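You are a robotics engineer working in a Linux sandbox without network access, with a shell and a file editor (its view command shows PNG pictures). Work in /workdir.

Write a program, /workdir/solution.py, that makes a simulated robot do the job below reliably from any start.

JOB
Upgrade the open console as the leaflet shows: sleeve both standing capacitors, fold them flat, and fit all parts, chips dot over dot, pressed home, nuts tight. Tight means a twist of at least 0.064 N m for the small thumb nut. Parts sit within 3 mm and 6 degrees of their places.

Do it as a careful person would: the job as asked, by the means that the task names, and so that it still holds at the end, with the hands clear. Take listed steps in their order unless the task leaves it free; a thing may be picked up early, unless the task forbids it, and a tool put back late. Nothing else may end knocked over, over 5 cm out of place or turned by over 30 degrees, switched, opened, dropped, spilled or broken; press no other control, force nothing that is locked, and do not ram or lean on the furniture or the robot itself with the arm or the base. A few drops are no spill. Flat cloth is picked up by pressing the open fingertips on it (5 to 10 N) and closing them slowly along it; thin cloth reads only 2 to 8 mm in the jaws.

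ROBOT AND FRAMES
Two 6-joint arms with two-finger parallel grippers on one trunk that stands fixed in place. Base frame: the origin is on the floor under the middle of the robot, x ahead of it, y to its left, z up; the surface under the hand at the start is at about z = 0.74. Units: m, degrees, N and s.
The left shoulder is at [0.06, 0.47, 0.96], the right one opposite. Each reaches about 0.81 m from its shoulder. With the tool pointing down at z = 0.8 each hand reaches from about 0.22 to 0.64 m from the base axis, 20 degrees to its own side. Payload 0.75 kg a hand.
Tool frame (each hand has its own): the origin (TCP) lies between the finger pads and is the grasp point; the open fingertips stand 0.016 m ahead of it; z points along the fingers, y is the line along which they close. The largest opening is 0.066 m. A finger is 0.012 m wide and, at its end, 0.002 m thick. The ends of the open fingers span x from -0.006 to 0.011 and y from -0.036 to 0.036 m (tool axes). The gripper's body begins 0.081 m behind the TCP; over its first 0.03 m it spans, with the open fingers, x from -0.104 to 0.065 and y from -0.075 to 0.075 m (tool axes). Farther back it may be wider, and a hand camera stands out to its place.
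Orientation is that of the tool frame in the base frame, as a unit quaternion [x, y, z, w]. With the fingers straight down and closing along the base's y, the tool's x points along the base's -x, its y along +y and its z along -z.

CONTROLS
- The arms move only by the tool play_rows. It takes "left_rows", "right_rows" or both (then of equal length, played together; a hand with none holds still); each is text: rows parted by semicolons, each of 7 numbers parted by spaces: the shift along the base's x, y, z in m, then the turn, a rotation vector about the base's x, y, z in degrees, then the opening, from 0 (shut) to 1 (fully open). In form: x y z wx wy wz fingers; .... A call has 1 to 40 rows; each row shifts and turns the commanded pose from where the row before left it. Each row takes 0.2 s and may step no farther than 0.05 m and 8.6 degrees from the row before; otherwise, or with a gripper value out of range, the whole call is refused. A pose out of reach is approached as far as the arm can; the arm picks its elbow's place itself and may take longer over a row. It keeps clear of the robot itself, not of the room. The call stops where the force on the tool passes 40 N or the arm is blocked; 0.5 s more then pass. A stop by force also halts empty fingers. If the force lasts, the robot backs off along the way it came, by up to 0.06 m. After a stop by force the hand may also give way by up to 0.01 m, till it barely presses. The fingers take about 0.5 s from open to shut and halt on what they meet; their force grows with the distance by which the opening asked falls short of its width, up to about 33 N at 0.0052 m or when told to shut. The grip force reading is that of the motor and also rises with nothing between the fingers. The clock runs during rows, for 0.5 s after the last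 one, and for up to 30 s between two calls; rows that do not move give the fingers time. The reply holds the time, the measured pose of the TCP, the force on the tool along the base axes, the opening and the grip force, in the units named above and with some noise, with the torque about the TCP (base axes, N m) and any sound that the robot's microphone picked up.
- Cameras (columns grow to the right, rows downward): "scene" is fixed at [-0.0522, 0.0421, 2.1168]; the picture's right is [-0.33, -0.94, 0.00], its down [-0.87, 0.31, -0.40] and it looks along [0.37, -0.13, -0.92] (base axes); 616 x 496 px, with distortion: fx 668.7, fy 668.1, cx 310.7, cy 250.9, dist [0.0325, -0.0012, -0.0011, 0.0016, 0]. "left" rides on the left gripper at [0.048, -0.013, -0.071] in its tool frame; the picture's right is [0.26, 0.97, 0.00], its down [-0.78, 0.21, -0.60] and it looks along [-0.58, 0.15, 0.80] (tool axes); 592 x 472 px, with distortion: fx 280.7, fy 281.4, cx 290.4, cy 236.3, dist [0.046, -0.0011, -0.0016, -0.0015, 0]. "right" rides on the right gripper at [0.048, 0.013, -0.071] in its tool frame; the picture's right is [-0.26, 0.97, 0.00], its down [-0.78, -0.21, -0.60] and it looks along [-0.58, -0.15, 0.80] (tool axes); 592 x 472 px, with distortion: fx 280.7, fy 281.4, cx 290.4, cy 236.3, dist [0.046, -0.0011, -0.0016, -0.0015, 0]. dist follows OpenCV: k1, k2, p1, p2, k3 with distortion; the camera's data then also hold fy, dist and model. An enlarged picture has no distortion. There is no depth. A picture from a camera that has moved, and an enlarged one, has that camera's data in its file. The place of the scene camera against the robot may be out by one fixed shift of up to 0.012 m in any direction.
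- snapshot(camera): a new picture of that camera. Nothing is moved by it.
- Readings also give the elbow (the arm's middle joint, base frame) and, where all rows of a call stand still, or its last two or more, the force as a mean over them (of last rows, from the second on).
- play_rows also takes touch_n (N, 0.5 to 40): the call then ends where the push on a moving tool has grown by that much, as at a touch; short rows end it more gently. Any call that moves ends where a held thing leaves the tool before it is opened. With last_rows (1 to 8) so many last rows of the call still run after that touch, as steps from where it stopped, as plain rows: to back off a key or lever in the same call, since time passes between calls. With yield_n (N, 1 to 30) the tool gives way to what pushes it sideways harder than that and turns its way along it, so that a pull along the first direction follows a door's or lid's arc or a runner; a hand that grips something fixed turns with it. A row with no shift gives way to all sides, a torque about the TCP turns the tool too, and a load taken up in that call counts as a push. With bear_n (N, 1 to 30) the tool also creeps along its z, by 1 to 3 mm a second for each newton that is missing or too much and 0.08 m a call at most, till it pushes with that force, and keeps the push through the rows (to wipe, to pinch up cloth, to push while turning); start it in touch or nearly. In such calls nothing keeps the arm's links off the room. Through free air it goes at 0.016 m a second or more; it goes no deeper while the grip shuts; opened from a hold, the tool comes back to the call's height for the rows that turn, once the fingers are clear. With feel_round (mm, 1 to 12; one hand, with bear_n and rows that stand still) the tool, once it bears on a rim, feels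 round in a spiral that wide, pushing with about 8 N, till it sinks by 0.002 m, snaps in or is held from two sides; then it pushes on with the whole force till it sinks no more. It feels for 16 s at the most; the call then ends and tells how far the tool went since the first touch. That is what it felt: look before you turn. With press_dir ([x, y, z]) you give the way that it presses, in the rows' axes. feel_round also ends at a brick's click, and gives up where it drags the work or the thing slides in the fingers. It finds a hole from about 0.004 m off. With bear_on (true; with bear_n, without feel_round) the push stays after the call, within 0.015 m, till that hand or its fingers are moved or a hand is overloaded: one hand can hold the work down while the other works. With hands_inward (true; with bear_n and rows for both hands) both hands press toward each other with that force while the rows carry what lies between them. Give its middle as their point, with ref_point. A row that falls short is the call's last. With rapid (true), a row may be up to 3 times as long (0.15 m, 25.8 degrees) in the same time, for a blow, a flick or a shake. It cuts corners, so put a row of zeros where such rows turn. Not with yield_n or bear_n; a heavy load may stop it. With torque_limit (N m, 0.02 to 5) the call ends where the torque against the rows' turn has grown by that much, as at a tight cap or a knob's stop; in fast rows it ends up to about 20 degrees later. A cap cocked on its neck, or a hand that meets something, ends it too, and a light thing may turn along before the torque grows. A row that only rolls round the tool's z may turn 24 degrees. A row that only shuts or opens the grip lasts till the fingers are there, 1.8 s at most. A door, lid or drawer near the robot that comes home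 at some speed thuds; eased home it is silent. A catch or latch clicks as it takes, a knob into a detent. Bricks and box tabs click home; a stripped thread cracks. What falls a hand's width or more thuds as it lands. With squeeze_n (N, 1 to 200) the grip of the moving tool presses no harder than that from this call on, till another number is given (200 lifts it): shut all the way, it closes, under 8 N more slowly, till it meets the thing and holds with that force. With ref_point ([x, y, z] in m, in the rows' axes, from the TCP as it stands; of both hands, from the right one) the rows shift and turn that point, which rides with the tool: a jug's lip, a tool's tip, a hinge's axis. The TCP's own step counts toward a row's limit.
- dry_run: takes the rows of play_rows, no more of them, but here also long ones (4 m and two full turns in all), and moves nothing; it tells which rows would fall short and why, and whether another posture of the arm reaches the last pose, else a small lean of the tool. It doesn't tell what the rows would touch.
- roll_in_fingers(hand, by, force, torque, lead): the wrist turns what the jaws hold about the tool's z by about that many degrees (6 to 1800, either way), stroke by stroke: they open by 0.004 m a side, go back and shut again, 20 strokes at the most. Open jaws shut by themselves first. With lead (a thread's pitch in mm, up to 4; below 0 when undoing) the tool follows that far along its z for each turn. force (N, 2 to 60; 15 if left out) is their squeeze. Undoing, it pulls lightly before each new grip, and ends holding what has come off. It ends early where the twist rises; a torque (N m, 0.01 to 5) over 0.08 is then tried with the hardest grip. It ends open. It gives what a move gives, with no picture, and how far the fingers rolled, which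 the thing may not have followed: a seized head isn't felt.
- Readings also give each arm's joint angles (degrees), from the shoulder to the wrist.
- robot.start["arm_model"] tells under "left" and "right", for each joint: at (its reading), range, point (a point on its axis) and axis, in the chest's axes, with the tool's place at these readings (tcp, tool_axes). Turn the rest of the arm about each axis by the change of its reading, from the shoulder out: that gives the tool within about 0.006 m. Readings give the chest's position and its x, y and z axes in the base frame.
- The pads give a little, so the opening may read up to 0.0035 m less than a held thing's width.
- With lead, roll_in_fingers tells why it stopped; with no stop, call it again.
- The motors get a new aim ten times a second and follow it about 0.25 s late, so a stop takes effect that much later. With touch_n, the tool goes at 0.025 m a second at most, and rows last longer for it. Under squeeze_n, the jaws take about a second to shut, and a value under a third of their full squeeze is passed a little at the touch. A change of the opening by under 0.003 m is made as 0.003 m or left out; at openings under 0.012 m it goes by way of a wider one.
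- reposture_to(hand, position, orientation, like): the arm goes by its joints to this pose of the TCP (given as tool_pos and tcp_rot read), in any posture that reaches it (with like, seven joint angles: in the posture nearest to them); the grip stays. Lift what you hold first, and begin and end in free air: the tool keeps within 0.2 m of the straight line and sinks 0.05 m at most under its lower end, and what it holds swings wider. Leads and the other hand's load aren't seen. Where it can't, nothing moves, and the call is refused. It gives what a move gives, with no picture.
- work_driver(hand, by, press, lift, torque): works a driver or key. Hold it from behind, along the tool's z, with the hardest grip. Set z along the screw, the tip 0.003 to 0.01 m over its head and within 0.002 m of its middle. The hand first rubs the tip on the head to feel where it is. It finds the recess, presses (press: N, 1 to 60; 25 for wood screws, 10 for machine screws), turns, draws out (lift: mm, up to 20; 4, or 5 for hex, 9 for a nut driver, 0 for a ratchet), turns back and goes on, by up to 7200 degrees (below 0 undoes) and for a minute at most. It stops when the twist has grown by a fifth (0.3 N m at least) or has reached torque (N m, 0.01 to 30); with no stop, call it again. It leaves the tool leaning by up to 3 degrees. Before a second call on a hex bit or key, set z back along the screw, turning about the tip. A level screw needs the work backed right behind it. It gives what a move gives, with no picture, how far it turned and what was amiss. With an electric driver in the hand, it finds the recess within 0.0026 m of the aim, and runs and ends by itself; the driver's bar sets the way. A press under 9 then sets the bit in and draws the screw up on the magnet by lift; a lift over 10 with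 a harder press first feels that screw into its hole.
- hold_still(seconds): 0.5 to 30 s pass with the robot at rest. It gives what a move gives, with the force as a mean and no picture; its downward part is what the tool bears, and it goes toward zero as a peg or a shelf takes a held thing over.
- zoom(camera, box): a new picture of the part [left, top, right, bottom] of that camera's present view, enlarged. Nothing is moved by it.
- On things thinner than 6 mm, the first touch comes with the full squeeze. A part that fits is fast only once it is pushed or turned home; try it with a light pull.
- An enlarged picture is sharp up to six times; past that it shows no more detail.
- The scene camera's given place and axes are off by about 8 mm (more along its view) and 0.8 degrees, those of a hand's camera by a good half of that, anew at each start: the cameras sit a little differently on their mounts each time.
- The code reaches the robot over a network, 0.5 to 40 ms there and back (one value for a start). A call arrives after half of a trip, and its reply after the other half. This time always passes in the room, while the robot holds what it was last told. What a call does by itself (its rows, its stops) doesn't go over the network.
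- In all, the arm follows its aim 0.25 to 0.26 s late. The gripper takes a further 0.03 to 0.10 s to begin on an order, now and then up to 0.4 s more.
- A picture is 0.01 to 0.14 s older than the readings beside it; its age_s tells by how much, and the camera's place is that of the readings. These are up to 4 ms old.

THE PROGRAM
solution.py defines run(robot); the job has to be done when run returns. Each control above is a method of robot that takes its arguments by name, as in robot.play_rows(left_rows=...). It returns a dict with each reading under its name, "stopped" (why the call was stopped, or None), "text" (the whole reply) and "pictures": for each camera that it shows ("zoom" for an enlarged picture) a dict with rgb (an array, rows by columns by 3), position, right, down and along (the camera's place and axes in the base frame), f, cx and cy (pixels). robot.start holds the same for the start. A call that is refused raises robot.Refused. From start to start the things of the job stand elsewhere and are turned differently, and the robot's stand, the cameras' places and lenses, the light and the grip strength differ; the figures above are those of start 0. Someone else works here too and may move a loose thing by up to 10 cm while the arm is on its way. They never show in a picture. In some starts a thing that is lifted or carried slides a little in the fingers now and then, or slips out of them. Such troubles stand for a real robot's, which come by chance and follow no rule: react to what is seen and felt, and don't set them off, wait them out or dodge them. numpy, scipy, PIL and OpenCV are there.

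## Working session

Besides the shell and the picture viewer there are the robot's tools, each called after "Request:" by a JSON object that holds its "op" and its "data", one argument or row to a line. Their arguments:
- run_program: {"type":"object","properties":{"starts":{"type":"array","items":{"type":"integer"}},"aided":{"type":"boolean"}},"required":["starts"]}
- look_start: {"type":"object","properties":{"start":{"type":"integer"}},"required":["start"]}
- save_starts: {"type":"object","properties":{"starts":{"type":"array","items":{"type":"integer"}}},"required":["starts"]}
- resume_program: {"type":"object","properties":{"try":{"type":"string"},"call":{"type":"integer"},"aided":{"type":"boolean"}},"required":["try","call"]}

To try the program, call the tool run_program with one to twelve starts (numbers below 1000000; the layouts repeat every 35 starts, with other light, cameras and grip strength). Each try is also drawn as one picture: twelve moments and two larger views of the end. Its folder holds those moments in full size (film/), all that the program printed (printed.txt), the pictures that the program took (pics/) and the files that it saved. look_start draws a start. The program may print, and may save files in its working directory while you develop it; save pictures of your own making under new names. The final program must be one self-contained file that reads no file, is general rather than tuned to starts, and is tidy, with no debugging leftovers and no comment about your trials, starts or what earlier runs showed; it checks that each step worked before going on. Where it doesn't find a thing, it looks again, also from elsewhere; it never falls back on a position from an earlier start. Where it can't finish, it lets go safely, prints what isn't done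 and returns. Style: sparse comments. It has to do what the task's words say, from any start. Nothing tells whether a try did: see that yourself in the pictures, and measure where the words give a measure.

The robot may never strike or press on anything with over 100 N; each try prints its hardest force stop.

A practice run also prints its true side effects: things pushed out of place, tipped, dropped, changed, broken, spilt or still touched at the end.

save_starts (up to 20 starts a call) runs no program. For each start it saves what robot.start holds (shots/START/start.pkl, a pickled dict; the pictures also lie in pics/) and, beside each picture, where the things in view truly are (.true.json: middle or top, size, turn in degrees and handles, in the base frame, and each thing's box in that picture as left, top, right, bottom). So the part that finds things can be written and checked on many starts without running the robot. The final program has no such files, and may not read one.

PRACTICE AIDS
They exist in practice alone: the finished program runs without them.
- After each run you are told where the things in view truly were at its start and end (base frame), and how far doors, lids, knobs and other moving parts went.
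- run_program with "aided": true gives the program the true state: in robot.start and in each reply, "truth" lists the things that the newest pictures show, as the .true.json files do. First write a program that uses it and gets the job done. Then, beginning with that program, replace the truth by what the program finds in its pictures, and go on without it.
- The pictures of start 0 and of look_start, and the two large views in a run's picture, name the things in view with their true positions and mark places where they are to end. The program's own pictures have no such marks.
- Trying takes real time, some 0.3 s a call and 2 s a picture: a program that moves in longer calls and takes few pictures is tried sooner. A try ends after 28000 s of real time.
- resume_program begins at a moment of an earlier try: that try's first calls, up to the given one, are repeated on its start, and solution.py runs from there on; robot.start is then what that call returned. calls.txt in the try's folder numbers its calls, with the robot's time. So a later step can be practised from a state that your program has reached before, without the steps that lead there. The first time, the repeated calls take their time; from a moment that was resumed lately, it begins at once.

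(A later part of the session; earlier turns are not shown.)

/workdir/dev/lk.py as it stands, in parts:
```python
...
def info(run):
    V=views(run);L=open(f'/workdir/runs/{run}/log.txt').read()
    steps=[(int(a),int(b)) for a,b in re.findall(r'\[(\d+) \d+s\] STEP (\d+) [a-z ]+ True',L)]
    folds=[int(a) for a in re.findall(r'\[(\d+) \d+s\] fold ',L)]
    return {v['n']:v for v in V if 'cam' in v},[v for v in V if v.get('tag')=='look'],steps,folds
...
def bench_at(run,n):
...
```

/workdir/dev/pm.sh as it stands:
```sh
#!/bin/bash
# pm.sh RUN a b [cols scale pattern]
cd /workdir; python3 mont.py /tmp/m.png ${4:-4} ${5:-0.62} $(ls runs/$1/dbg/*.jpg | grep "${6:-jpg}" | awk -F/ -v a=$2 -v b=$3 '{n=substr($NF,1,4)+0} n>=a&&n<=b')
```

```bash
cd /workdir; sed -n 110,207p src/f_bench.py; dev/pm.sh 020_start29 1051 1057 2 1; ls runs/020_start29 | head -20; grep -n "jack" runs/020_start29/*.txt | grep -v "^runs/020_start29/log" | head
```

```text
            land.raise_to(self.behind_leaflet(rise, 6), TABLE + rise + 10)
        land.raise_to(corners((x + 175, y + 370, 0), (950, 800, 0)), TABLE + 50)
        if not self.surveyed:
            land.raise_to(corners((190, -800, 0), (950, 800, 0)), FLOOR + 35)
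            land.raise_to(corners((x - 150, y - 210, 0), (950, y + 190, 0)), FLOOR + 62)
            return land
        land.add([box(300, 720, (-5, 0))] + TRAY.pieces, self.tray)
        land.add([box(262, 172, (0, PCB + (0 if bare else 2.6)))] + CONSOLE.pieces, self.console)
        for k in (0, 1):
            land.add([CAPACITOR, LEAD], self.console @ self.capacitor(k))
        for part in self.fitted + ([] if bare else self.loose + self.clutter):
            if part not in without:
                land.add(part.kind.hull, part.pose)
        return land

    def park(self, arm):
        travel(arm, parking(arm), self.terrain())

    def vantages(self, arm, point, distance):
        for farther in (0, 40, 90, -60):
            q, rays = viewpoints(arm, point, distance + farther, self.terrain())
            if len(q):
                return q, rays
        raise Trouble('no place to look from')

    def find_console(self, arm):
        """Finds the console wherever it stands."""
        guess = shift(470, -50, FLOOR) if self.console is None else self.console
        for attempt in range(6):
            q, rays = self.vantages(arm, apply(guess, [0, 0, PCB]), 380)
            cost = angle(rays, -EZ) + 0.3 * np.abs(q[:, 5] - q[:, 0]) + self.random.uniform(0, 0.2 * attempt, len(q))
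            travel(arm, q[np.argmin(cost)], self.terrain())
            view = arm.look()
            fit = console_in(view, guess)
            spy.log('find', fit.score, fit.seen); spy.show(view, 'find', (CONSOLE, fit.pose))  #dev
            if fit.score > 0.45:
                return view, fit
            if fit.score > 0.27:
                guess = level(fit.pose, FLOOR)
        raise Trouble('the console was not found')

    def take_sighting(self, arm, view, fit):
        tool = inv(fit.pose) @ view.camera @ inv(arm.mount)
        doubt = 0.3 * np.linalg.inv(carried(fit.info, tool)) + np.linalg.inv(stiffness(0.35, 0.12))
        arm.learn(self.console @ tool, np.linalg.inv(doubt))

    def calibrate(self, arm):
        """Learns the arm's errors from pictures of the console, taken in unlike postures."""
        view, fit = self.find_console(arm)
        if not any(other.sightings for other in self.arms if other is not arm):
            self.console = level(fit.pose, FLOOR)
        arm.sightings = []
        self.take_sighting(arm, view, fit)
        for attempt in range(14):
            misses = attempt + 1 - len(arm.sightings)
            point = self.console[:3, 3] + [-20, 50 if arm.side == 'left' else -50, PCB]
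            q, rays = self.vantages(arm, point, (230, 190, 160)[min(attempt, 2)])
            seen = np.array([s[0] for s in arm.sightings])
            novelty = np.min(norm((q[:, None] - seen) * [3, 1.5, 1, 1, 2, 0.5]), 1)
            cost = 0.25 * effort(q, arm.goal) - novelty + 3 * np.maximum(angle(rays, -EZ) - 40 * DEG, 0)
            travel(arm, q[np.argmin(cost + self.random.uniform(0, 0.2 + 0.3 * misses, len(q)))], self.terrain())
            view = arm.look((60, 0, 532, 376))
            wide = len(arm.sightings) < 4
            fit = track(CONSOLE, view, self.console, 45 if wide else 15, stiffness(20, 6), (-4, 0, 4) if wide else (0,))
            fit = fit_edges(CONSOLE, view, fit.pose, 8, stiffness(20, 6))
            spy.log('cal', fit.score, fit.seen, untwist(inv(self.console) @ fit.pose) / [1, 1, 1, DEG, DEG, DEG])  #dev
            if fit.score > 0.47 and fit.seen > 300:
                self.take_sighting(arm, view, fit)
            if len(arm.sightings) >= 7:
                break
        if len(arm.sightings) < 4:
            raise Trouble('the console could not be measured')
        spy.log('calibrated', arm.side, arm.offsets / DEG, untwist(arm.base), untwist(self.console))  #dev

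    def square_up(self):
        """Shifts and turns all that is known so that the measured shoulders lie where the robot has them."""
        true = np.array([arm.chain.shoulder for arm in self.arms])
        seen = np.array([apply(arm.base, arm.chain.shoulder) for arm in self.arms])
        back = shift(true.mean(0) * [1, 1, 0]) @ pose(swing((seen[1] - seen[0]) * [1, 1, 0], true[1] - true[0]))
        back = back @ shift(-seen.mean(0) * [1, 1, 0])
        self.console = back @ self.console
        for arm in self.arms:
            arm.base, arm.sightings = back @ arm.base, [(q, back @ tool, info) for q, tool, info in arm.sightings]
        spy.log('square', norm(seen[1] - seen[0]), untwist(self.console))  #dev

    def prepare(self):
        for arm in self.arms:
            arm.repose(parking(arm))
        for arm in self.arms:
            for turn in (0, 25, -25, 50):
                if turn:
                    travel(arm, parking(arm) + [0, 0, 0, 0, 0, turn * DEG], self.terrain())
                if arm.find_mount():
                    break
        for arm in sorted(self.arms, key=lambda arm: arm.dazzled):
            retry(self.calibrate, arm)
            retry(self.park, arm)
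        self.square_up()
calls.txt
dbg
film
film.png
log.txt
pics
printed.txt
replies.pkl
solution.py
views.pkl
runs/020_start29/printed.txt:1:Not done: fit the jack block
```

View /tmp/m.png

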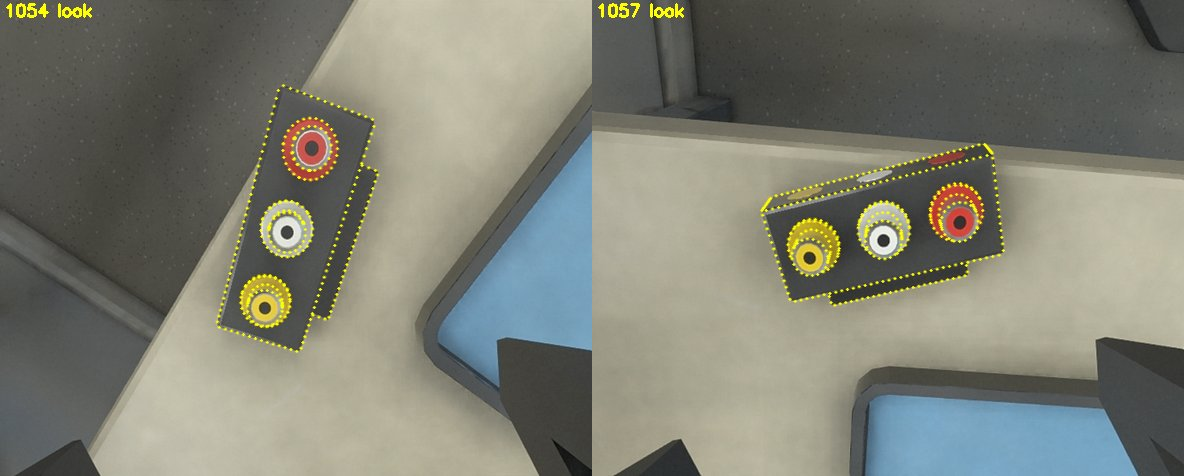

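```bash
cd /workdir; cat > dev/t70.py <<'E'
import sys; sys.path[:0]=['/workdir/dev','/workdir/src']
from lk import *
run='020_start29'
b,v,st=bench_at(run,1057)
b.bumps=[]
print(st.keys())
cams,looks,_,_=info(run)
for l in looks:
    if l['seen'] in (1054,1057): print({k:(v if k in('n','seen','point') else type(v)) for k,v in l.items()})
E
python3 dev/t70.py; cat dev/aid.py | head -60; sed -n 1,236p src/i_hands.py
```

```text
dict_keys(['n', 'tag', 'point', 'radius', 'tray', 'mat', 'leaflet', 'console', 'seen'])
{'n': 1054, 'tag': <class 'str'>, 'point': array([ 272.87, -402.65,  745.  ]), 'radius': <class 'int'>, 'tray': <class 'numpy.ndarray'>, 'mat': <class 'numpy.ndarray'>, 'leaflet': <class 'numpy.ndarray'>, 'console': <class 'numpy.ndarray'>, 'seen': 1054}
{'n': 1057, 'tag': <class 'str'>, 'point': array([ 273.35, -402.25,  745.  ]), 'radius': <class 'int'>, 'tray': <class 'numpy.ndarray'>, 'mat': <class 'numpy.ndarray'>, 'leaflet': <class 'numpy.ndarray'>, 'console': <class 'numpy.ndarray'>, 'seen': 1057}
import sys; sys.path[:0]=['/workdir/dev','/workdir/src']
from h_plan import *
import json,pickle
NAMES={'shrink sleeve':SLEEVE,'boot chip':BOOT,'static memory chip':MEMORY,'nylon spacer':SPACER,'upgrade card':CARD,'small thumb nut':NUT,'graphics chip':GRAPHICS,'modulator lid':LID,'heat sink':SINK,'jack block':JACK,'cartridge guide':GUIDE}
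def guesses(t):
    k=NAMES[t['name']];c=np.array(t['centre'])*1000;tl=t['tilt']*DEG
    Rs=[rot(EZ,t['yaw']*DEG)] if tl==0 else [rot(EZ,(t['yaw']+d)*DEG)@rot(ax,s*tl) for d in(0,90,180,270) for ax in(EX,EY) for s in(-1,1)]
    return [pose(R,c-R@k.middle) for R in Rs]
def offline(s,drag=(0,0)):
    class R: start=pickle.load(open(f'/workdir/shots/{s}/start.pkl','rb'))
    b=Eyes(R);T={}
    for c in('scene','left','right'):
        for t in json.load(open(f'/workdir/shots/{s}/pics/000_{c}.true.json'))['things']: T[t['name'],tuple(t['centre'])]=t
    for t in T.values():
        if t['name'] in NAMES:
            k=NAMES[t['name']];G=guesses(t)
            if k is JACK and t['tilt']: G=[M for M in G if (M[2,0]>.9 if t['tilt']==90 else M[2,0]<-.3)] or G
            elif t['tilt']==90 and k is not SLEEVE: G=[M for M in G if abs(M[2,1])>.9]
            b.loose.append(Part(k,G[0]));b.loose[-1].t=t
            if k is LID: b.tray=shift(*(np.array(t['centre'][:2])*1000-[65,295]),FLOOR)
        elif 'console' in t['name']: b.console=pose(rot(EZ,t['yaw']*DEG),np.r_[np.array(t['centre'][:2])*1000+drag,FLOOR])
    b.surveyed=True;b.mat=b.tray
    return b
from h_plan import *


# ---------------------------------------------------------------- picking and placing

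def about_tips(M):
    return shift(TIP_MIDDLE) @ M @ shift(-TIP_MIDDLE)


SLIDES = [about_tips(pose(rot(EY, turn * DEG), (x, 0, z))) for turn in (-20, -10, 0, 10, 20) for x in (-3, 0, 3) for z in (-3, 0, 3, 6)]


def leans(part):
    ups = np.array([(rest @ like)[2, :3] for rest in part.kind.rests for like in part.kind.likes])
    return part.kind in (CARD, JACK) or angle(ups, part.pose[2, :3]).min() > 4 * DEG


def turn_between(kind, A, B):
    return min(apart(A @ like, B)[1] for like in kind.likes)


def same(a, b):
    return a.kind is b.kind and norm(a.middle - b.middle) < 2 and turn_between(a.kind, a.pose, b.pose) < 12 * DEG


def descend(arm, M, rises, tolerance=0.7):
    """Comes down to M by way of the given heights, trimming the aim at each; returns the last miss."""
    for rise in rises:
        goal = shift(0, 0, rise) @ M
        for _ in range(3):
            arm.line(goal, learn=0.0)
            miss = arm.tips - apply(goal, TIP_MIDDLE)
            spy.log('descend', rise, miss)  #dev
            if norm(miss[:2]) < tolerance + 0.12 * max(rise, 0) or rise < 2 or miss[2] > 6:
                break
        if rise > 2:
            if miss[2] > 6:
                raise Trouble('something is in the way')
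            arm.correct(0.55, rest=0)
    return miss


def feel_in(arm, tool_at, start, rest, guided=0.0, sways=2):
    """Lowers the tool till it bears, and feels round if that is above rest and guided; tool_at is its pose for a height."""
    def height():
        return arm.tips[2] - apply(tool_at(0), TIP_MIDDLE)[2]

    descend(arm, tool_at(start - 2.5), (2.5,), 0.2)
    aim, pushed, tries = start, 0.0, 0
    while height() > rest - 4 and aim > rest - 12:
        before = height()
        if pushed < (7 if rest + 4 < before < guided else 3.8):
            step = 2 if before > start - 8 or before < rest + 4 or pushed else 4
            aim -= step
            arm.line(tool_at(aim), learn=None if pushed or before < rest + 3 else 0.0)
            fall = before - height()
            pushed = 0.0 if fall > 0.6 * step and (not pushed or fall > 2) else max(pushed + step - fall, 0)
            spy.log('feel', aim, arm.tips - apply(tool_at(0), TIP_MIDDLE), pushed, arm.force[2])  #dev
        elif before < max(rest + 1.4, guided) or tries == sways:
            break
        else:
            tries += 1
            arm.correct(1.0, height=0)
            arm.sway(1 + 1.3 * tries)
            pushed = max(pushed - before + height(), 0)
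            spy.log('sway', tries, aim, arm.tips - apply(tool_at(0), TIP_MIDDLE))  #dev
    return height()


def see_held(arm):
    """Measures how the load sits in the fingers, also where it has slid."""
    kind = arm.load.kind
    view = arm.look_at(apply(arm.tool @ arm.held, kind.middle), 2 * kind.radius + 16)
    shape, matcher = kind.shape, Matcher(view, 0.35 * view.f / 90)

    def fitted(held, anchor, loose):
        prior = carried(stiffness((loose, 0.3, 0.8 * loose), (1, 4 * loose, 1.5)), shift(-TIP_MIDDLE) @ anchor)
        M = matcher.match(shape, arm.tool @ held, 2, False)[1]
        return fit_edges(shape, view, M, 0.8 * view.f / 90, prior, arm.tool @ anchor)

    if arm.lost_load:
        raise Trouble(f'the {kind.name} has slipped out')
    fit = fitted(arm.held, arm.taken, 1)
    if fit.score < 0.8:
        slid = max((S @ arm.held for S in SLIDES), key=lambda held: matcher.match(shape, arm.tool @ held, 2, False)[0])
        other = fitted(slid, slid, 2)
        ranges = [norm(apply(f.pose, kind.middle) - view.camera[:3, 3]) for f in (fit, other)]
        if other.score > max(fit.score + 0.06 + 0.025 * np.ptp(ranges), 0.4):
            spy.log('slid', fit.score, other.score, untwist(shift(-TIP_MIDDLE) @ inv(arm.tool) @ other.pose @ inv(arm.taken) @ shift(TIP_MIDDLE)) / [1, 1, 1, DEG, DEG, DEG])  #dev
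            fit, arm.taken = other, inv(arm.tool) @ other.pose
    spy.log('held', fit.score, fit.seen, untwist(shift(-TIP_MIDDLE) @ inv(arm.tool) @ fit.pose @ inv(arm.taken) @ shift(TIP_MIDDLE)) / [1, 1, 1, DEG, DEG, DEG], arm.gap); spy.show(view, 'held', (shape, fit.pose))  #dev
    if fit.score > 0.35:
        arm.held = inv(arm.tool) @ fit.pose
    return fit


class Hands(Eyes):
    """Takes loose parts up and puts them down.

    barred are the holds that were tried, bumps the spots that were not free, doubted a part to look at again.
    """

    def __init__(self, robot):
        super().__init__(robot)
        self.barred, self.bumps, self.doubted = [], [], None

    def confirm(self, arm, part):
        """Makes sure from close by that a part lies as it is thought to."""
        kind, point, tilt = part.kind, self.ground(part.middle), 4 if leans(part) else 1.2
        view = arm.look_at(part.middle, 2 * kind.radius + 44)
        sight, prior = Sight(self, view, point), about_middle(kind, part.pose, (6, 6, 1.2), (tilt, tilt, 4))
        fits = [track(kind.shape, view, part.pose, reach, prior, (-6, 0, 6), grain=0.4) for reach in (2.5, 9)]
        fit, own = max(((fit, sight.judge(kind, fit)) for fit in fits), key=lambda pair: pair[1].worth)
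        wrong, about = mark_shows(view, kind, fit.pose) is False, fit.pose @ pose(rot(EZ, np.pi))
        if kind in CHIPS and wrong and own.likeness > 0.2 and mark_shows(view, kind, about):
            part.pose, part.dotted, self.doubted = about, True, None
            self.barred.pop()
            raise Trouble(f'the {kind.name} lies the other way round')
        rivals = [p for p in sight.parts(self.kinds(), point, 12, self.terrain(bare=True)) if overlap(p, own) > 0.3 and not same(p, own)]
        beaten = wrong or any(p.worth > 1.15 * own.worth + 20 for p in rivals)
        spy.log('confirm', kind.name, fit.score, untwist(inv(part.pose) @ fit.pose) / [1, 1, 1, DEG, DEG, DEG], 'own', own.worth, own.likeness, [(p.kind.name, round(p.worth)) for p in rivals], beaten); spy.show(view, 'confirm', (kind.shape, fit.pose))  #dev
        if (own.likeness < 0.1 and fit.score < 0.62) or (beaten and part.studied < 2):
            raise Trouble(f'the {kind.name} does not lie as it seemed to')
        part.pose, part.dotted = fit.pose, part.dotted or own.dotted

    def pick(self, part, move):
        arm, kind = move.arm, part.kind
        self.clear_for(arm)
        self.doubted, part.pose = part, part.pose @ move.like
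        self.barred.append((arm.side, part.pose @ move.hold))
        arm.opening = min(move.width + 26, JAWS)
        travel(arm, arm.solve(shift(0, 0, 30) @ part.pose @ move.hold), self.terrain())
        self.confirm(arm, part)
        rise = np.clip(part.top + 7 - apply(part.pose @ move.hold, TIP_MIDDLE)[2], 9, 24)
        arm.line(shift(0, 0, rise) @ part.pose @ move.hold)
        view = arm.look_at(part.middle, 2 * kind.radius + 10)
        fit = track(kind.shape, view, part.pose, 3, about_middle(kind, part.pose, (2, 2, 0.8), (1, 1, 2)), grain=0.4)
        spy.log('refit', kind.name, fit.score, untwist(inv(part.pose) @ fit.pose) / [1, 1, 1, DEG, DEG, DEG]); spy.show(view, 'refit', (kind.shape, fit.pose))  #dev
        if fit.score < 0.2 and part.studied < 2:
            raise Trouble(f'the {kind.name} has gone')
        part.pose, arm.opening = fit.pose, move.openings[0]
        grasp = part.pose @ move.hold
        room = self.terrain([part]).tip_room(grasp[None], arm.opening)[0]
        depth = -max(room, 0) - 1.5 if room < 1.3 else 0
        miss = descend(arm, grasp, (rise - 3, 3, depth), 0.25 * (arm.opening - move.width))
        if miss[2] > 1.2 - depth:
            arm.line(shift(0, 0, depth - min(miss[2], 3)) @ grasp, learn=None)
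        spy.log('at grasp', room, arm.tips - apply(grasp, TIP_MIDDLE))  #dev
        arm.grip(0, kind.squeeze, 5)
        held = inv(arm.tool) @ part.pose
        middle, across = apply(held, kind.middle), held[:3, move.axis] * np.sign(held[1, move.axis])
        arm.held = arm.taken = shift(middle * [1, 0, 1]) @ pose(swing(across, EY)) @ shift(-middle) @ held
        spy.log('gripped', arm.gap, move.width, arm.reply[arm.side + '_gripper_force'])  #dev
        if abs(arm.gap - move.width + 0.4) > 2.6:
            if arm.gap < 1.5 and sum(apart(tool, grasp)[0] < 30 for _, tool in self.barred) > 1:
                self.phantoms.append(part)
            arm.grip(move.openings[0])
            raise Trouble(f'the {kind.name} was not caught')
        arm.load, arm.slipped, self.doubted = part, False, None
        self.forget(part)
        arm.rise(28)

    def hover(self, arm, M):
        """Carries the load to a pose in the air and sees how it sits in the fingers."""
        kind = arm.load.kind
        travel(arm, arm.solve(M @ inv(arm.held)), self.terrain(), apply(arm.held, lattice(kind.outer.min(0), kind.outer.max(0), 12)))
        return see_held(arm)

    def let_go(self, arm, opening):
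        part, arm.load = arm.load, None
        if part not in self.fitted:
            part.pose, self.doubted = arm.tool @ arm.held, part
        arm.grip(opening, rest=4)
        arm.rise(np.clip(part.top + 15 - arm.tips[2], 18, 36))
        arm.grip(opening + 22)
        return part

    def set_down(self, arm, target, opening):
        self.hover(arm, shift(0, 0, 24) @ target)
        self.bumps.append(apply(target, arm.load.kind.middle))
        descend(arm, target @ inv(arm.held), (10, 3, -1.5), 2)
        self.bumps.pop()
        part = self.let_go(arm, opening)
        sure = part.kind not in CHIPS or part.dotted
        laid = Part(part.kind, shift((part.middle - apply(target, part.kind.middle)) * [1, 1, 0]) @ target, part.worth, part.worth / (0.6 if sure else 0.3))
        laid.dotted, self.doubted = part.dotted, None
        self.clues = [c for c in self.clues if overlap(c, laid) < 0.2] + [laid]
        self.sort_clues()

    def move_aside(self, part):
        move = plan(self, part, None, self.barred)
        self.pick(part, move)
        self.set_down(move.arm, move.target, move.openings[1])

    def hand_at(self, point, across, tilts=range(-32, 33, 8), gap=0.0):
        """The arm and the pose that best bring the fingertips to a point, closing along a level line."""
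        R = np.array([rot(np.cross(across, EZ), tilt * DEG) @ rot(across, lean * DEG) @ np.c_[np.cross(EZ, y), y, -EZ]
                      for y in (across, -across) for tilt in tilts for lean in range(-40, 41, 8)])
        tools, land = poses(R, point - R @ TIP_MIDDLE), self.terrain()
        costs = np.array([hand_cost(arm, tools, land, gap, lean_cost=1.5) + 0.1 * effort(np.nan_to_num(arm.solve(tools)), arm.goal)
                          for arm in self.arms])
        if not np.isfinite(costs.min()):
            raise Trouble('out of reach')
        side, k = np.unravel_index(np.argmin(costs), costs.shape)
        self.clear_for(self.arms[side])
        return self.arms[side], tools[k]

    def straddle(self, spot, opening):
        """Lowers open fingers to either side of a spot on the console, across its length; returns the arm and its pose."""
        arm, M = self.hand_at(apply(self.console, spot), self.console[:3, 1], (0,), opening)
        arm.opening = opening
        travel(arm, arm.solve(shift(0, 0, 30) @ M), self.terrain())
        self.aim_at(arm, spot, 130)
        M = shift(apply(self.console, spot) - apply(M, TIP_MIDDLE)) @ M
        descend(arm, M, (12, 4, -1))
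        return arm, M

    def recover(self):
        """Brings the hands up and empty after a mishap, and looks at what it may have changed."""
        jolted = any(arm.adrift for arm in self.arms)
        for arm in self.arms:
            if arm.lost_load:
                self.doubted, arm.load = Part(arm.load.kind, arm.tool @ arm.held), None
                self.sort_clues()
            if self.terrain().tip_room(arm.tool[None], arm.gap, True)[0] < 24 + 20 * bool(arm.load):
                arm.grip(0 if arm.load else arm.gap + 4)
                arm.rise(36)
        if jolted:
            self.check_console()
        for arm in self.arms:
            if arm.load:
                self.clear_for(arm)
                self.set_down(arm, place_for_load(self, arm), arm.gap + 8)
        part, self.doubted = self.doubted, None
        if part:
            self.recheck(part)
```

```bash
cd /workdir; cat src/g_sight.py; sed -n 1,60p src/d_arm.py
```

```text
from g_paint import *


# ---------------------------------------------------------------- looking for parts

class Eyes(Bench):
    """Keeps clues to where parts lie, and shares the missing kinds out among them."""

    def __init__(self, robot):
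        super().__init__(robot)
        self.clues, self.phantoms, self.rounds, self.pending = [], [], 0, [[]]

    def free_arms(self):
        return [arm for arm in self.arms if not arm.load]

    def clear_for(self, arm):
        for other in self.arms:
            if other is not arm and effort(other.q, parking(other)) > 12 * DEG:
                self.park(other)

    def look_down(self, point, distance, size, arms=None, whim=0.0):
        """A picture of a point from as nearly overhead as can be; whim is how far off that it may be by chance."""
        land, best = self.terrain(), (np.inf, None, None)
        wish = unit(np.r_[np.tan(whim) * unit(self.random.normal(size=2)), -1])
        for farther in (0, 40, 90):
            for arm in arms or self.free_arms():
                q, rays = viewpoints(arm, point, distance + farther, land)
                cost = angle(rays, wish) + 0.1 * effort(q, arm.goal) + 0.1 * (effort(arm.q, parking(arm)) < 12 * DEG) + 0.6 * arm.dazzled
                if len(q) and cost.min() < best[0]:
                    best = cost.min(), arm, q[np.argmin(cost)]
            if best[0] < 50 * DEG:
                break
        _, arm, q = best
        if arm is None:
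            return None
        with contextlib.suppress(NoWay):
            self.clear_for(arm)
            arm.opening = JAWS
            travel(arm, q, land)
            return arm.look_at(point, size)

    def find_tray(self):
        """Finds the tray from a picture of each end."""
        guess, views = shift(*(self.console[:2, 3] - [20, 0]), FLOOR), []
        for attempt in range(3):
            for arm, side in zip(self.arms, (-1, 1)):
                view = self.look_down(apply(guess, [0, 220 * side, 0]), 380, 480, [arm], 0.2 * attempt)
                views += [view] * (view is not None)
            starts = [shift(x, y, 0) @ guess for x in (-40, 0, 40) for y in (-40, 0, 40)]
            score, self.tray = best_in_views(TRAY, views[-2:], starts)
            if score > 0.4:
                self.mat = self.tray
                return
        raise Trouble('the tray was not found')

    def wanted(self):
        kinds = [kind for kind, _ in STEPS]
        for part in {*self.fitted, *[arm.load for arm in self.arms if arm.load]}:
            kinds.remove(part.kind)
        return kinds

    def kinds(self):
        return [kind for kind in KINDS if kind in self.wanted()]

    def on_console(self, point):
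        return bool(np.all(np.abs(apply(inv(self.console), point)[:2]) < [131, 86]))

    def ground(self, point):
        return np.r_[point[:2], FLOOR + PCB * self.on_console(point)]

    def sort_clues(self):
        self.loose = share_out(self.clues, self.wanted())
        self.clutter = [c for c in self.clues if c.likeness > 0.5 and all(overlap(c, p) < 0.2 for p in self.loose)]

    def forget(self, part):
        self.clues = [c for c in self.clues if overlap(c, part) < 0.2]
        self.sort_clues()

    def take_in(self, view, point, radius, expected=None, thorough=True):
        found = Sight(self, view, point, thorough).parts(self.kinds(), point, radius, self.terrain(bare=True), expected)
        for clue in found:
            clue.studied = expected.studied + 1 if expected else 0
            bars = [0.7 if p.kind is clue.kind else 0.4 for p in self.phantoms if overlap(clue, p) > 0.5]
            if self.on_console(clue.middle):
                bars += [0.4, 110 / clue.area * (clue.kind in CHIPS)]
            if clue.likeness > max([0.2 * min(clue.studied, 1), *bars]):
                self.clues.append(clue)
        self.sort_clues()
        spy.show(view, 'look', *[(p.kind.sketch, p.pose) for p in self.loose if p in found]); spy.state('look', point=point, radius=radius, tray=self.tray, mat=self.mat, leaflet=self.leaflet, console=self.console, seen=view.n)  #dev

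    def scan(self, points, distance, radius, whim=0.0, until=None):
        """Takes point after point off the list and looks round it, till there is a fair clue to the given kind."""
        while points:
            point = self.ground(points.pop(0))
            view = self.look_down(point, distance, 2 * radius + 80, whim=whim)
            if view is not None:
                before = list(self.loose)
                self.take_in(view, point, radius)
                if any(p.kind is until and p.likeness > 0.35 and p not in before for p in self.loose):
                    return True
        return False

    def grid(self, xs, ys):
        return [apply(self.mat, [x, y, 0]) for row, y in enumerate(ys) for x in xs[::1 - 2 * (row % 2)]]

    def strips(self):
        """Points on the dark mat before and behind the tray."""
        return self.grid((-168,), np.arange(-210, 211, 70)) + self.grid((168,), np.arange(210, -211, -70))

    def survey(self):
        self.find_tray()
        views = [(point, self.look_down(point, 300, 245, [self.arms[int(point[1] > -10)]]))
                 for point in self.grid((-130, 0, 130), (375, 250, 125, 0, -125, -250, -375))]
        views = [(point, view) for point, view in views if view is not None]
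        ends = [min(views, key=lambda v: norm(v[0] - apply(self.tray, [-150, y, 0])))[1] for y in (-220, 220)]
        self.mat, self.surveyed = mat_under(self.tray, ends), True
        self.leaflet = leaflet_on(self.mat, [view for point, view in views if point[0] > self.mat[0, 3] + 65])
        spy.log('tray', untwist(self.tray), untwist(inv(self.tray) @ self.mat), None if self.leaflet is None else untwist(inv(self.mat) @ self.leaflet))  #dev
        while views:
            point, view = views.pop()
            self.take_in(view, point, 80, thorough=False)
        if sum(part.likeness > 0.3 for part in self.loose) < len(STEPS):
            spy.log('strips', [(p.kind.name, round(p.likeness, 2)) for p in self.loose if p.likeness <= 0.3], len(self.loose))  #dev
            self.scan(self.strips(), 180, 42)
        spy.log('survey', *[f'\n    {p.kind.name} {p.middle} up {p.pose[2, 2]:.2f} worth {p.worth:.0f} like {p.likeness:.2f} {p.dotted}' for p in self.loose + self.clutter])  #dev

    def study(self, part):
        """Replaces the clues at a part's place by what a close picture shows."""
        point, radius = self.ground(part.middle), 24
        view = self.look_down(point, 170, 120, whim=0.25 * min(part.studied, 1))
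        if view is None:
            part.studied += 1
            return
        self.clues = [c for c in self.clues if c is not part and (norm((c.middle - point)[:2]) > radius - 4 or in_view(view, c) < 0.8)]
        self.take_in(view, point, radius, part)
        spy.log('study', part.kind.name, point, *[f'{p.kind.name} {p.middle} up {p.pose[2, 2]:.2f} worth {p.worth:.0f} like {p.likeness:.2f} {p.dotted};' for p in self.loose if norm(p.middle - point) < 40])  #dev

    def look_round(self, kind, point):
        """Looks for a part that has been moved or dropped near a point."""
        spy.log('look round', kind.name, point)  #dev
        if not self.scan([point], 330, 110, until=kind):
            self.scan([point + [x, y, 0] for x, y in ((-60, -60), (60, -60), (60, 60), (-60, 60))], 260, 70, 0.15, kind)

    def recheck(self, part):
        self.study(part)
        if not any(p.kind is part.kind and p.likeness > 0.2 and norm((p.middle - part.middle)[:2]) < 30 for p in self.loose):
            self.look_round(part.kind, part.middle)

    def search(self, kind):
        """Goes on looking over the whole bench, in another way at each round."""
        if not self.pending[0]:
            board = [apply(self.console, [x, y, 0]) for x, y in ((-85, -42), (0, -42), (85, -42), (85, 42), (0, 42), (-85, 42))]
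            odd = [clue.middle for clue in sorted(strongest(self.clutter, 0.0, 1), key=lambda clue: -clue.worth)[:4]]
            ways = [(odd, 170, 28), (self.grid((-150, -30, 90, 170), np.arange(-420, 421, 120)), 250, 70), (board, 200, 52),
                    (self.strips(), 180, 42), (self.grid((-140, 0, 140), np.arange(520, -521, -130)), 300, 80)]
            self.pending = *ways[self.rounds % len(ways)], 0.05 + 0.05 * self.rounds
            self.rounds += 1
        spy.log('search', kind.name, self.rounds, len(self.pending[0]))  #dev
        self.scan(*self.pending, kind)

    def see_console(self, view, screens=(), near=None):
        """Measures the console in a picture; tells whether that went well."""
        board = self.board()
        fit = track(board, view, self.console, 5, stiffness(4, 1), screens=screens, grain=0.5)
        if fit.score < 0.58:
            wide = track(board, view, self.console, 22, stiffness(10, 2), (-4, -2, 0, 2, 4), screens)
            fit = wide if wide.score > fit.score + 0.05 else fit
        spy.log('console', fit.score, fit.seen, untwist(inv(self.console) @ fit.pose) / [1, 1, 1, DEG, DEG, DEG])  #dev
        moved = np.inf if near is None else norm(apply(fit.pose, near) - apply(self.console, near))
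        seen = fit.score > (0.38 if moved < 1.5 else 0.48)
        if seen:
            self.set_console(fit.pose, near)
        return seen

    def glimpse(self, arm, spot, size, settle=True):
        """Measures the console round a spot on it, past what the arm holds."""
        screens = [(arm.load.kind.shape, arm.tool @ arm.held)] if arm.load else []
        view = arm.look_at(apply(self.console, spot), size, settle)
        seen = self.see_console(view, screens, spot)
        spy.show(view, 'both', (self.board(), self.console), *screens)  #dev
        return seen

    def aim_at(self, arm, spot, size, settle=True):
        if not self.glimpse(arm, spot, size, settle):
            arm.adrift = True
            raise Trouble('the console is not where it was')

    def check_console(self):
        """Finds the console again after it may have been moved."""
        for attempt in range(4):
            view = self.look_down(apply(self.console, [0, 0, PCB]), 260, 260, whim=0.2 * attempt)
            if view is not None:
                rough = track(self.board(), view, self.console, 45, stiffness(20, 3), range(-12, 13, 3))
                if rough.score > 0.45:
                    self.set_console(rough.pose)
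                    return self.see_console(view)
            if attempt == 1:
                arm = self.free_arms()[0]
                self.clear_for(arm)
                self.set_console(self.find_console(arm)[1].pose)


def best_in_views(shape, views, starts):
    """The level pose of a large shape that suits all the views best, and its score."""
    prior, best = stiffness((20, 20, 1), (0.3, 0.3, 1)), (0.0, starts[0])
    for view in views:
        M = max((track(shape, view, M, 25, prior, grain=1.6) for M in starts), key=lambda f: f.score).pose
        fits = [fit_edges(shape, other, M, 10, prior) for other in views]
        best = max(best, (np.mean([f.score for f in fits]), blend(fits[0].pose, fits[-1].pose, 0.5)), key=lambda b: b[0])
    return best[0], level(best[1], FLOOR)


def mat_under(tray, views):
    """The mat's pose: the shift from the tray's at which its edge stands out most."""
    steps, score = np.array([[x, y, 0] for x in range(-25, 26) for y in range(-25, 26)]), 0
    for view in views:
        P, _, out, tone, *_ = MAT_EDGE.edges(apply(inv(tray), view.camera[:3, 3]))
        u = [view.project(apply(tray, (P + side * out)[(tone < 0) & (P[:, 0] < -150)] + steps[:, None])) for side in (-1.2, 1.2)]
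        inside, outside = (sample(view.soft(1.5), v).sum(2) + 30 for v in u)
        score += np.sum(np.clip(np.log(outside / inside), 0, 0.5) * view.free(u[0]) * view.free(u[1]), 1)
    return tray @ shift(steps[np.argmax(score)])


def colours_at(views, points):
    """The logarithms of the colours at points, as a mean over the views that show them; NaN where none does."""
    total, count = 0, 0
    for view in views:
        u = view.project(points)
        free = view.free(u)[..., None]
        total, count = total + free * np.log(sample(view.soft(1.5), u) + 10), count + free
    return total / np.where(count > 0, count, np.nan)


def leaflet_on(mat, views):
    """The leaflet's pose, from its foot against the dark mat and from its green drawings; None if it isn't clear."""
    feet = np.array([pose(rot(EZ, turn * DEG), (x, 0, -4)) for x in range(156, 245, 2) for turn in np.arange(-14, 14.1, 0.7)])
    line = np.array([apply(foot, np.linspace(-210, 210, 84)[:, None] * EY) for foot in feet])
    before, behind = (colours_at(views, apply(mat, line + step)).mean(2) for step in ([-4, 0, 0], [2, 0, 3]))
    steps = np.nansum(np.clip(behind - before, 0, 0.6) * (line[..., 0] < 214), 1)
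    foot, ys = mat @ feet[np.argmax(steps)], np.arange(-400, 401, 2.0)
    face = apply(foot @ pose(rot(EY, LEAFLET_LEAN)), np.stack(np.meshgrid([0], ys, range(24, 52, 3)), -1)[:, 0])
    red, green, blue = np.moveaxis(colours_at(views, face), 2, 0)
    greenness = np.nansum(np.clip((green - np.maximum(red, blue)) / 0.1, 0, 1) - 0.3, 1) / face.shape[1]
    middles = np.arange(-150, 151, 2.0)
    match = sum((np.abs(ys - middles[:, None] - (a + b) / 2) < (b - a) / 2) @ greenness for a, b in LEAFLET_DRAWINGS)
    spy.log('leaflet', steps.max(), match.max())  #dev
    return foot @ shift(0, middles[np.argmax(match)], -1) if steps.max() > 12 and match.max() > 15 else None
from c_models import *


# ---------------------------------------------------------------- kinematics
# Joint vector: heading, shoulder, elbow, forearm roll, wrist pitch, hand roll.

def spin(axis, a):
    R = np.zeros(np.shape(a) + (3, 3))
    j, k = (axis + 1) % 3, (axis + 2) % 3
    R[..., axis, axis] = 1
    R[..., j, j] = R[..., k, k] = np.cos(a)
    R[..., k, j], R[..., j, k] = np.sin(a), -np.sin(a)
    return R


class Chain:
    """The arm as its motors read it."""

    def __init__(self, start, side):
        model = start['arm_model'][side]
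        at = np.array(model['point']) * 1000
        self.shoulder = at[1] + np.array(start['chest position']) * 1000
        self.upper, self.fore = norm(at[3] - at[1]), norm(at[5] - at[3])
        self.hand = norm(np.array(model['tcp']) * 1000 - at[5])
        self.sign = np.sign(model['axis'][0][2])
        outward = rot(EZ, self.sign * model['at'][0] * DEG) @ EX
        self.lean = np.arctan2((at[3] - at[1]) @ outward, (at[3] - at[1])[2]) - model['at'][1] * DEG

    def frames(self, q):
        """Tool pose, and each joint's axis and a point on it."""
        heading = spin(2, q[0])
        elbow = self.shoulder + heading @ spin(1, q[1] + self.lean)[:, 2] * self.upper
        fore = heading @ spin(1, q[1] + q[2])
        wrist = elbow + fore[:, 2] * self.fore
        rolled = fore @ spin(2, q[3])
        R = rolled @ spin(1, q[4]) @ spin(2, q[5])
        axes = np.array([EZ, heading[:, 1], heading[:, 1], fore[:, 2], rolled[:, 1], R[:, 2]])
        points = np.array([self.shoulder, self.shoulder, elbow, wrist, wrist, wrist])
        return pose(R, wrist + R[:, 2] * self.hand), axes, points

    def tool(self, q):
        return self.frames(q)[0]

    def jacobian(self, q):
        M, axes, points = self.frames(q)
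        return np.r_[np.cross(axes, M[:3, 3] - points).T, axes.T]

    def joints(self, M):
        """Joint angles for one tool pose or many; NaN where it is too far."""
        w = M[..., :3, 3] - self.hand * M[..., :3, 2] - self.shoulder
        r, d = norm(w[..., :2]), norm(w)
        c = (self.upper ** 2 + d * d - self.fore ** 2) / (2 * self.upper * d)
        a = np.arctan2(r, w[..., 2]) - np.arccos(np.where(np.abs(c) < 1, c, np.nan))
        b = np.arctan2(r - self.upper * np.sin(a), w[..., 2] - self.upper * np.cos(a))
        heading = np.arctan2(w[..., 1], w[..., 0])
        W = np.swapaxes(spin(2, heading) @ spin(1, b), -1, -2) @ M[..., :3, :3]
        return np.stack([heading, a - self.lean, b - a + self.lean, np.arctan2(W[..., 1, 2], W[..., 0, 2]),
                         np.arccos(np.clip(W[..., 2, 2], -1, 1)), np.arctan2(W[..., 2, 1], -W[..., 2, 0])], -1)

    def lead(self, q, slack):
```

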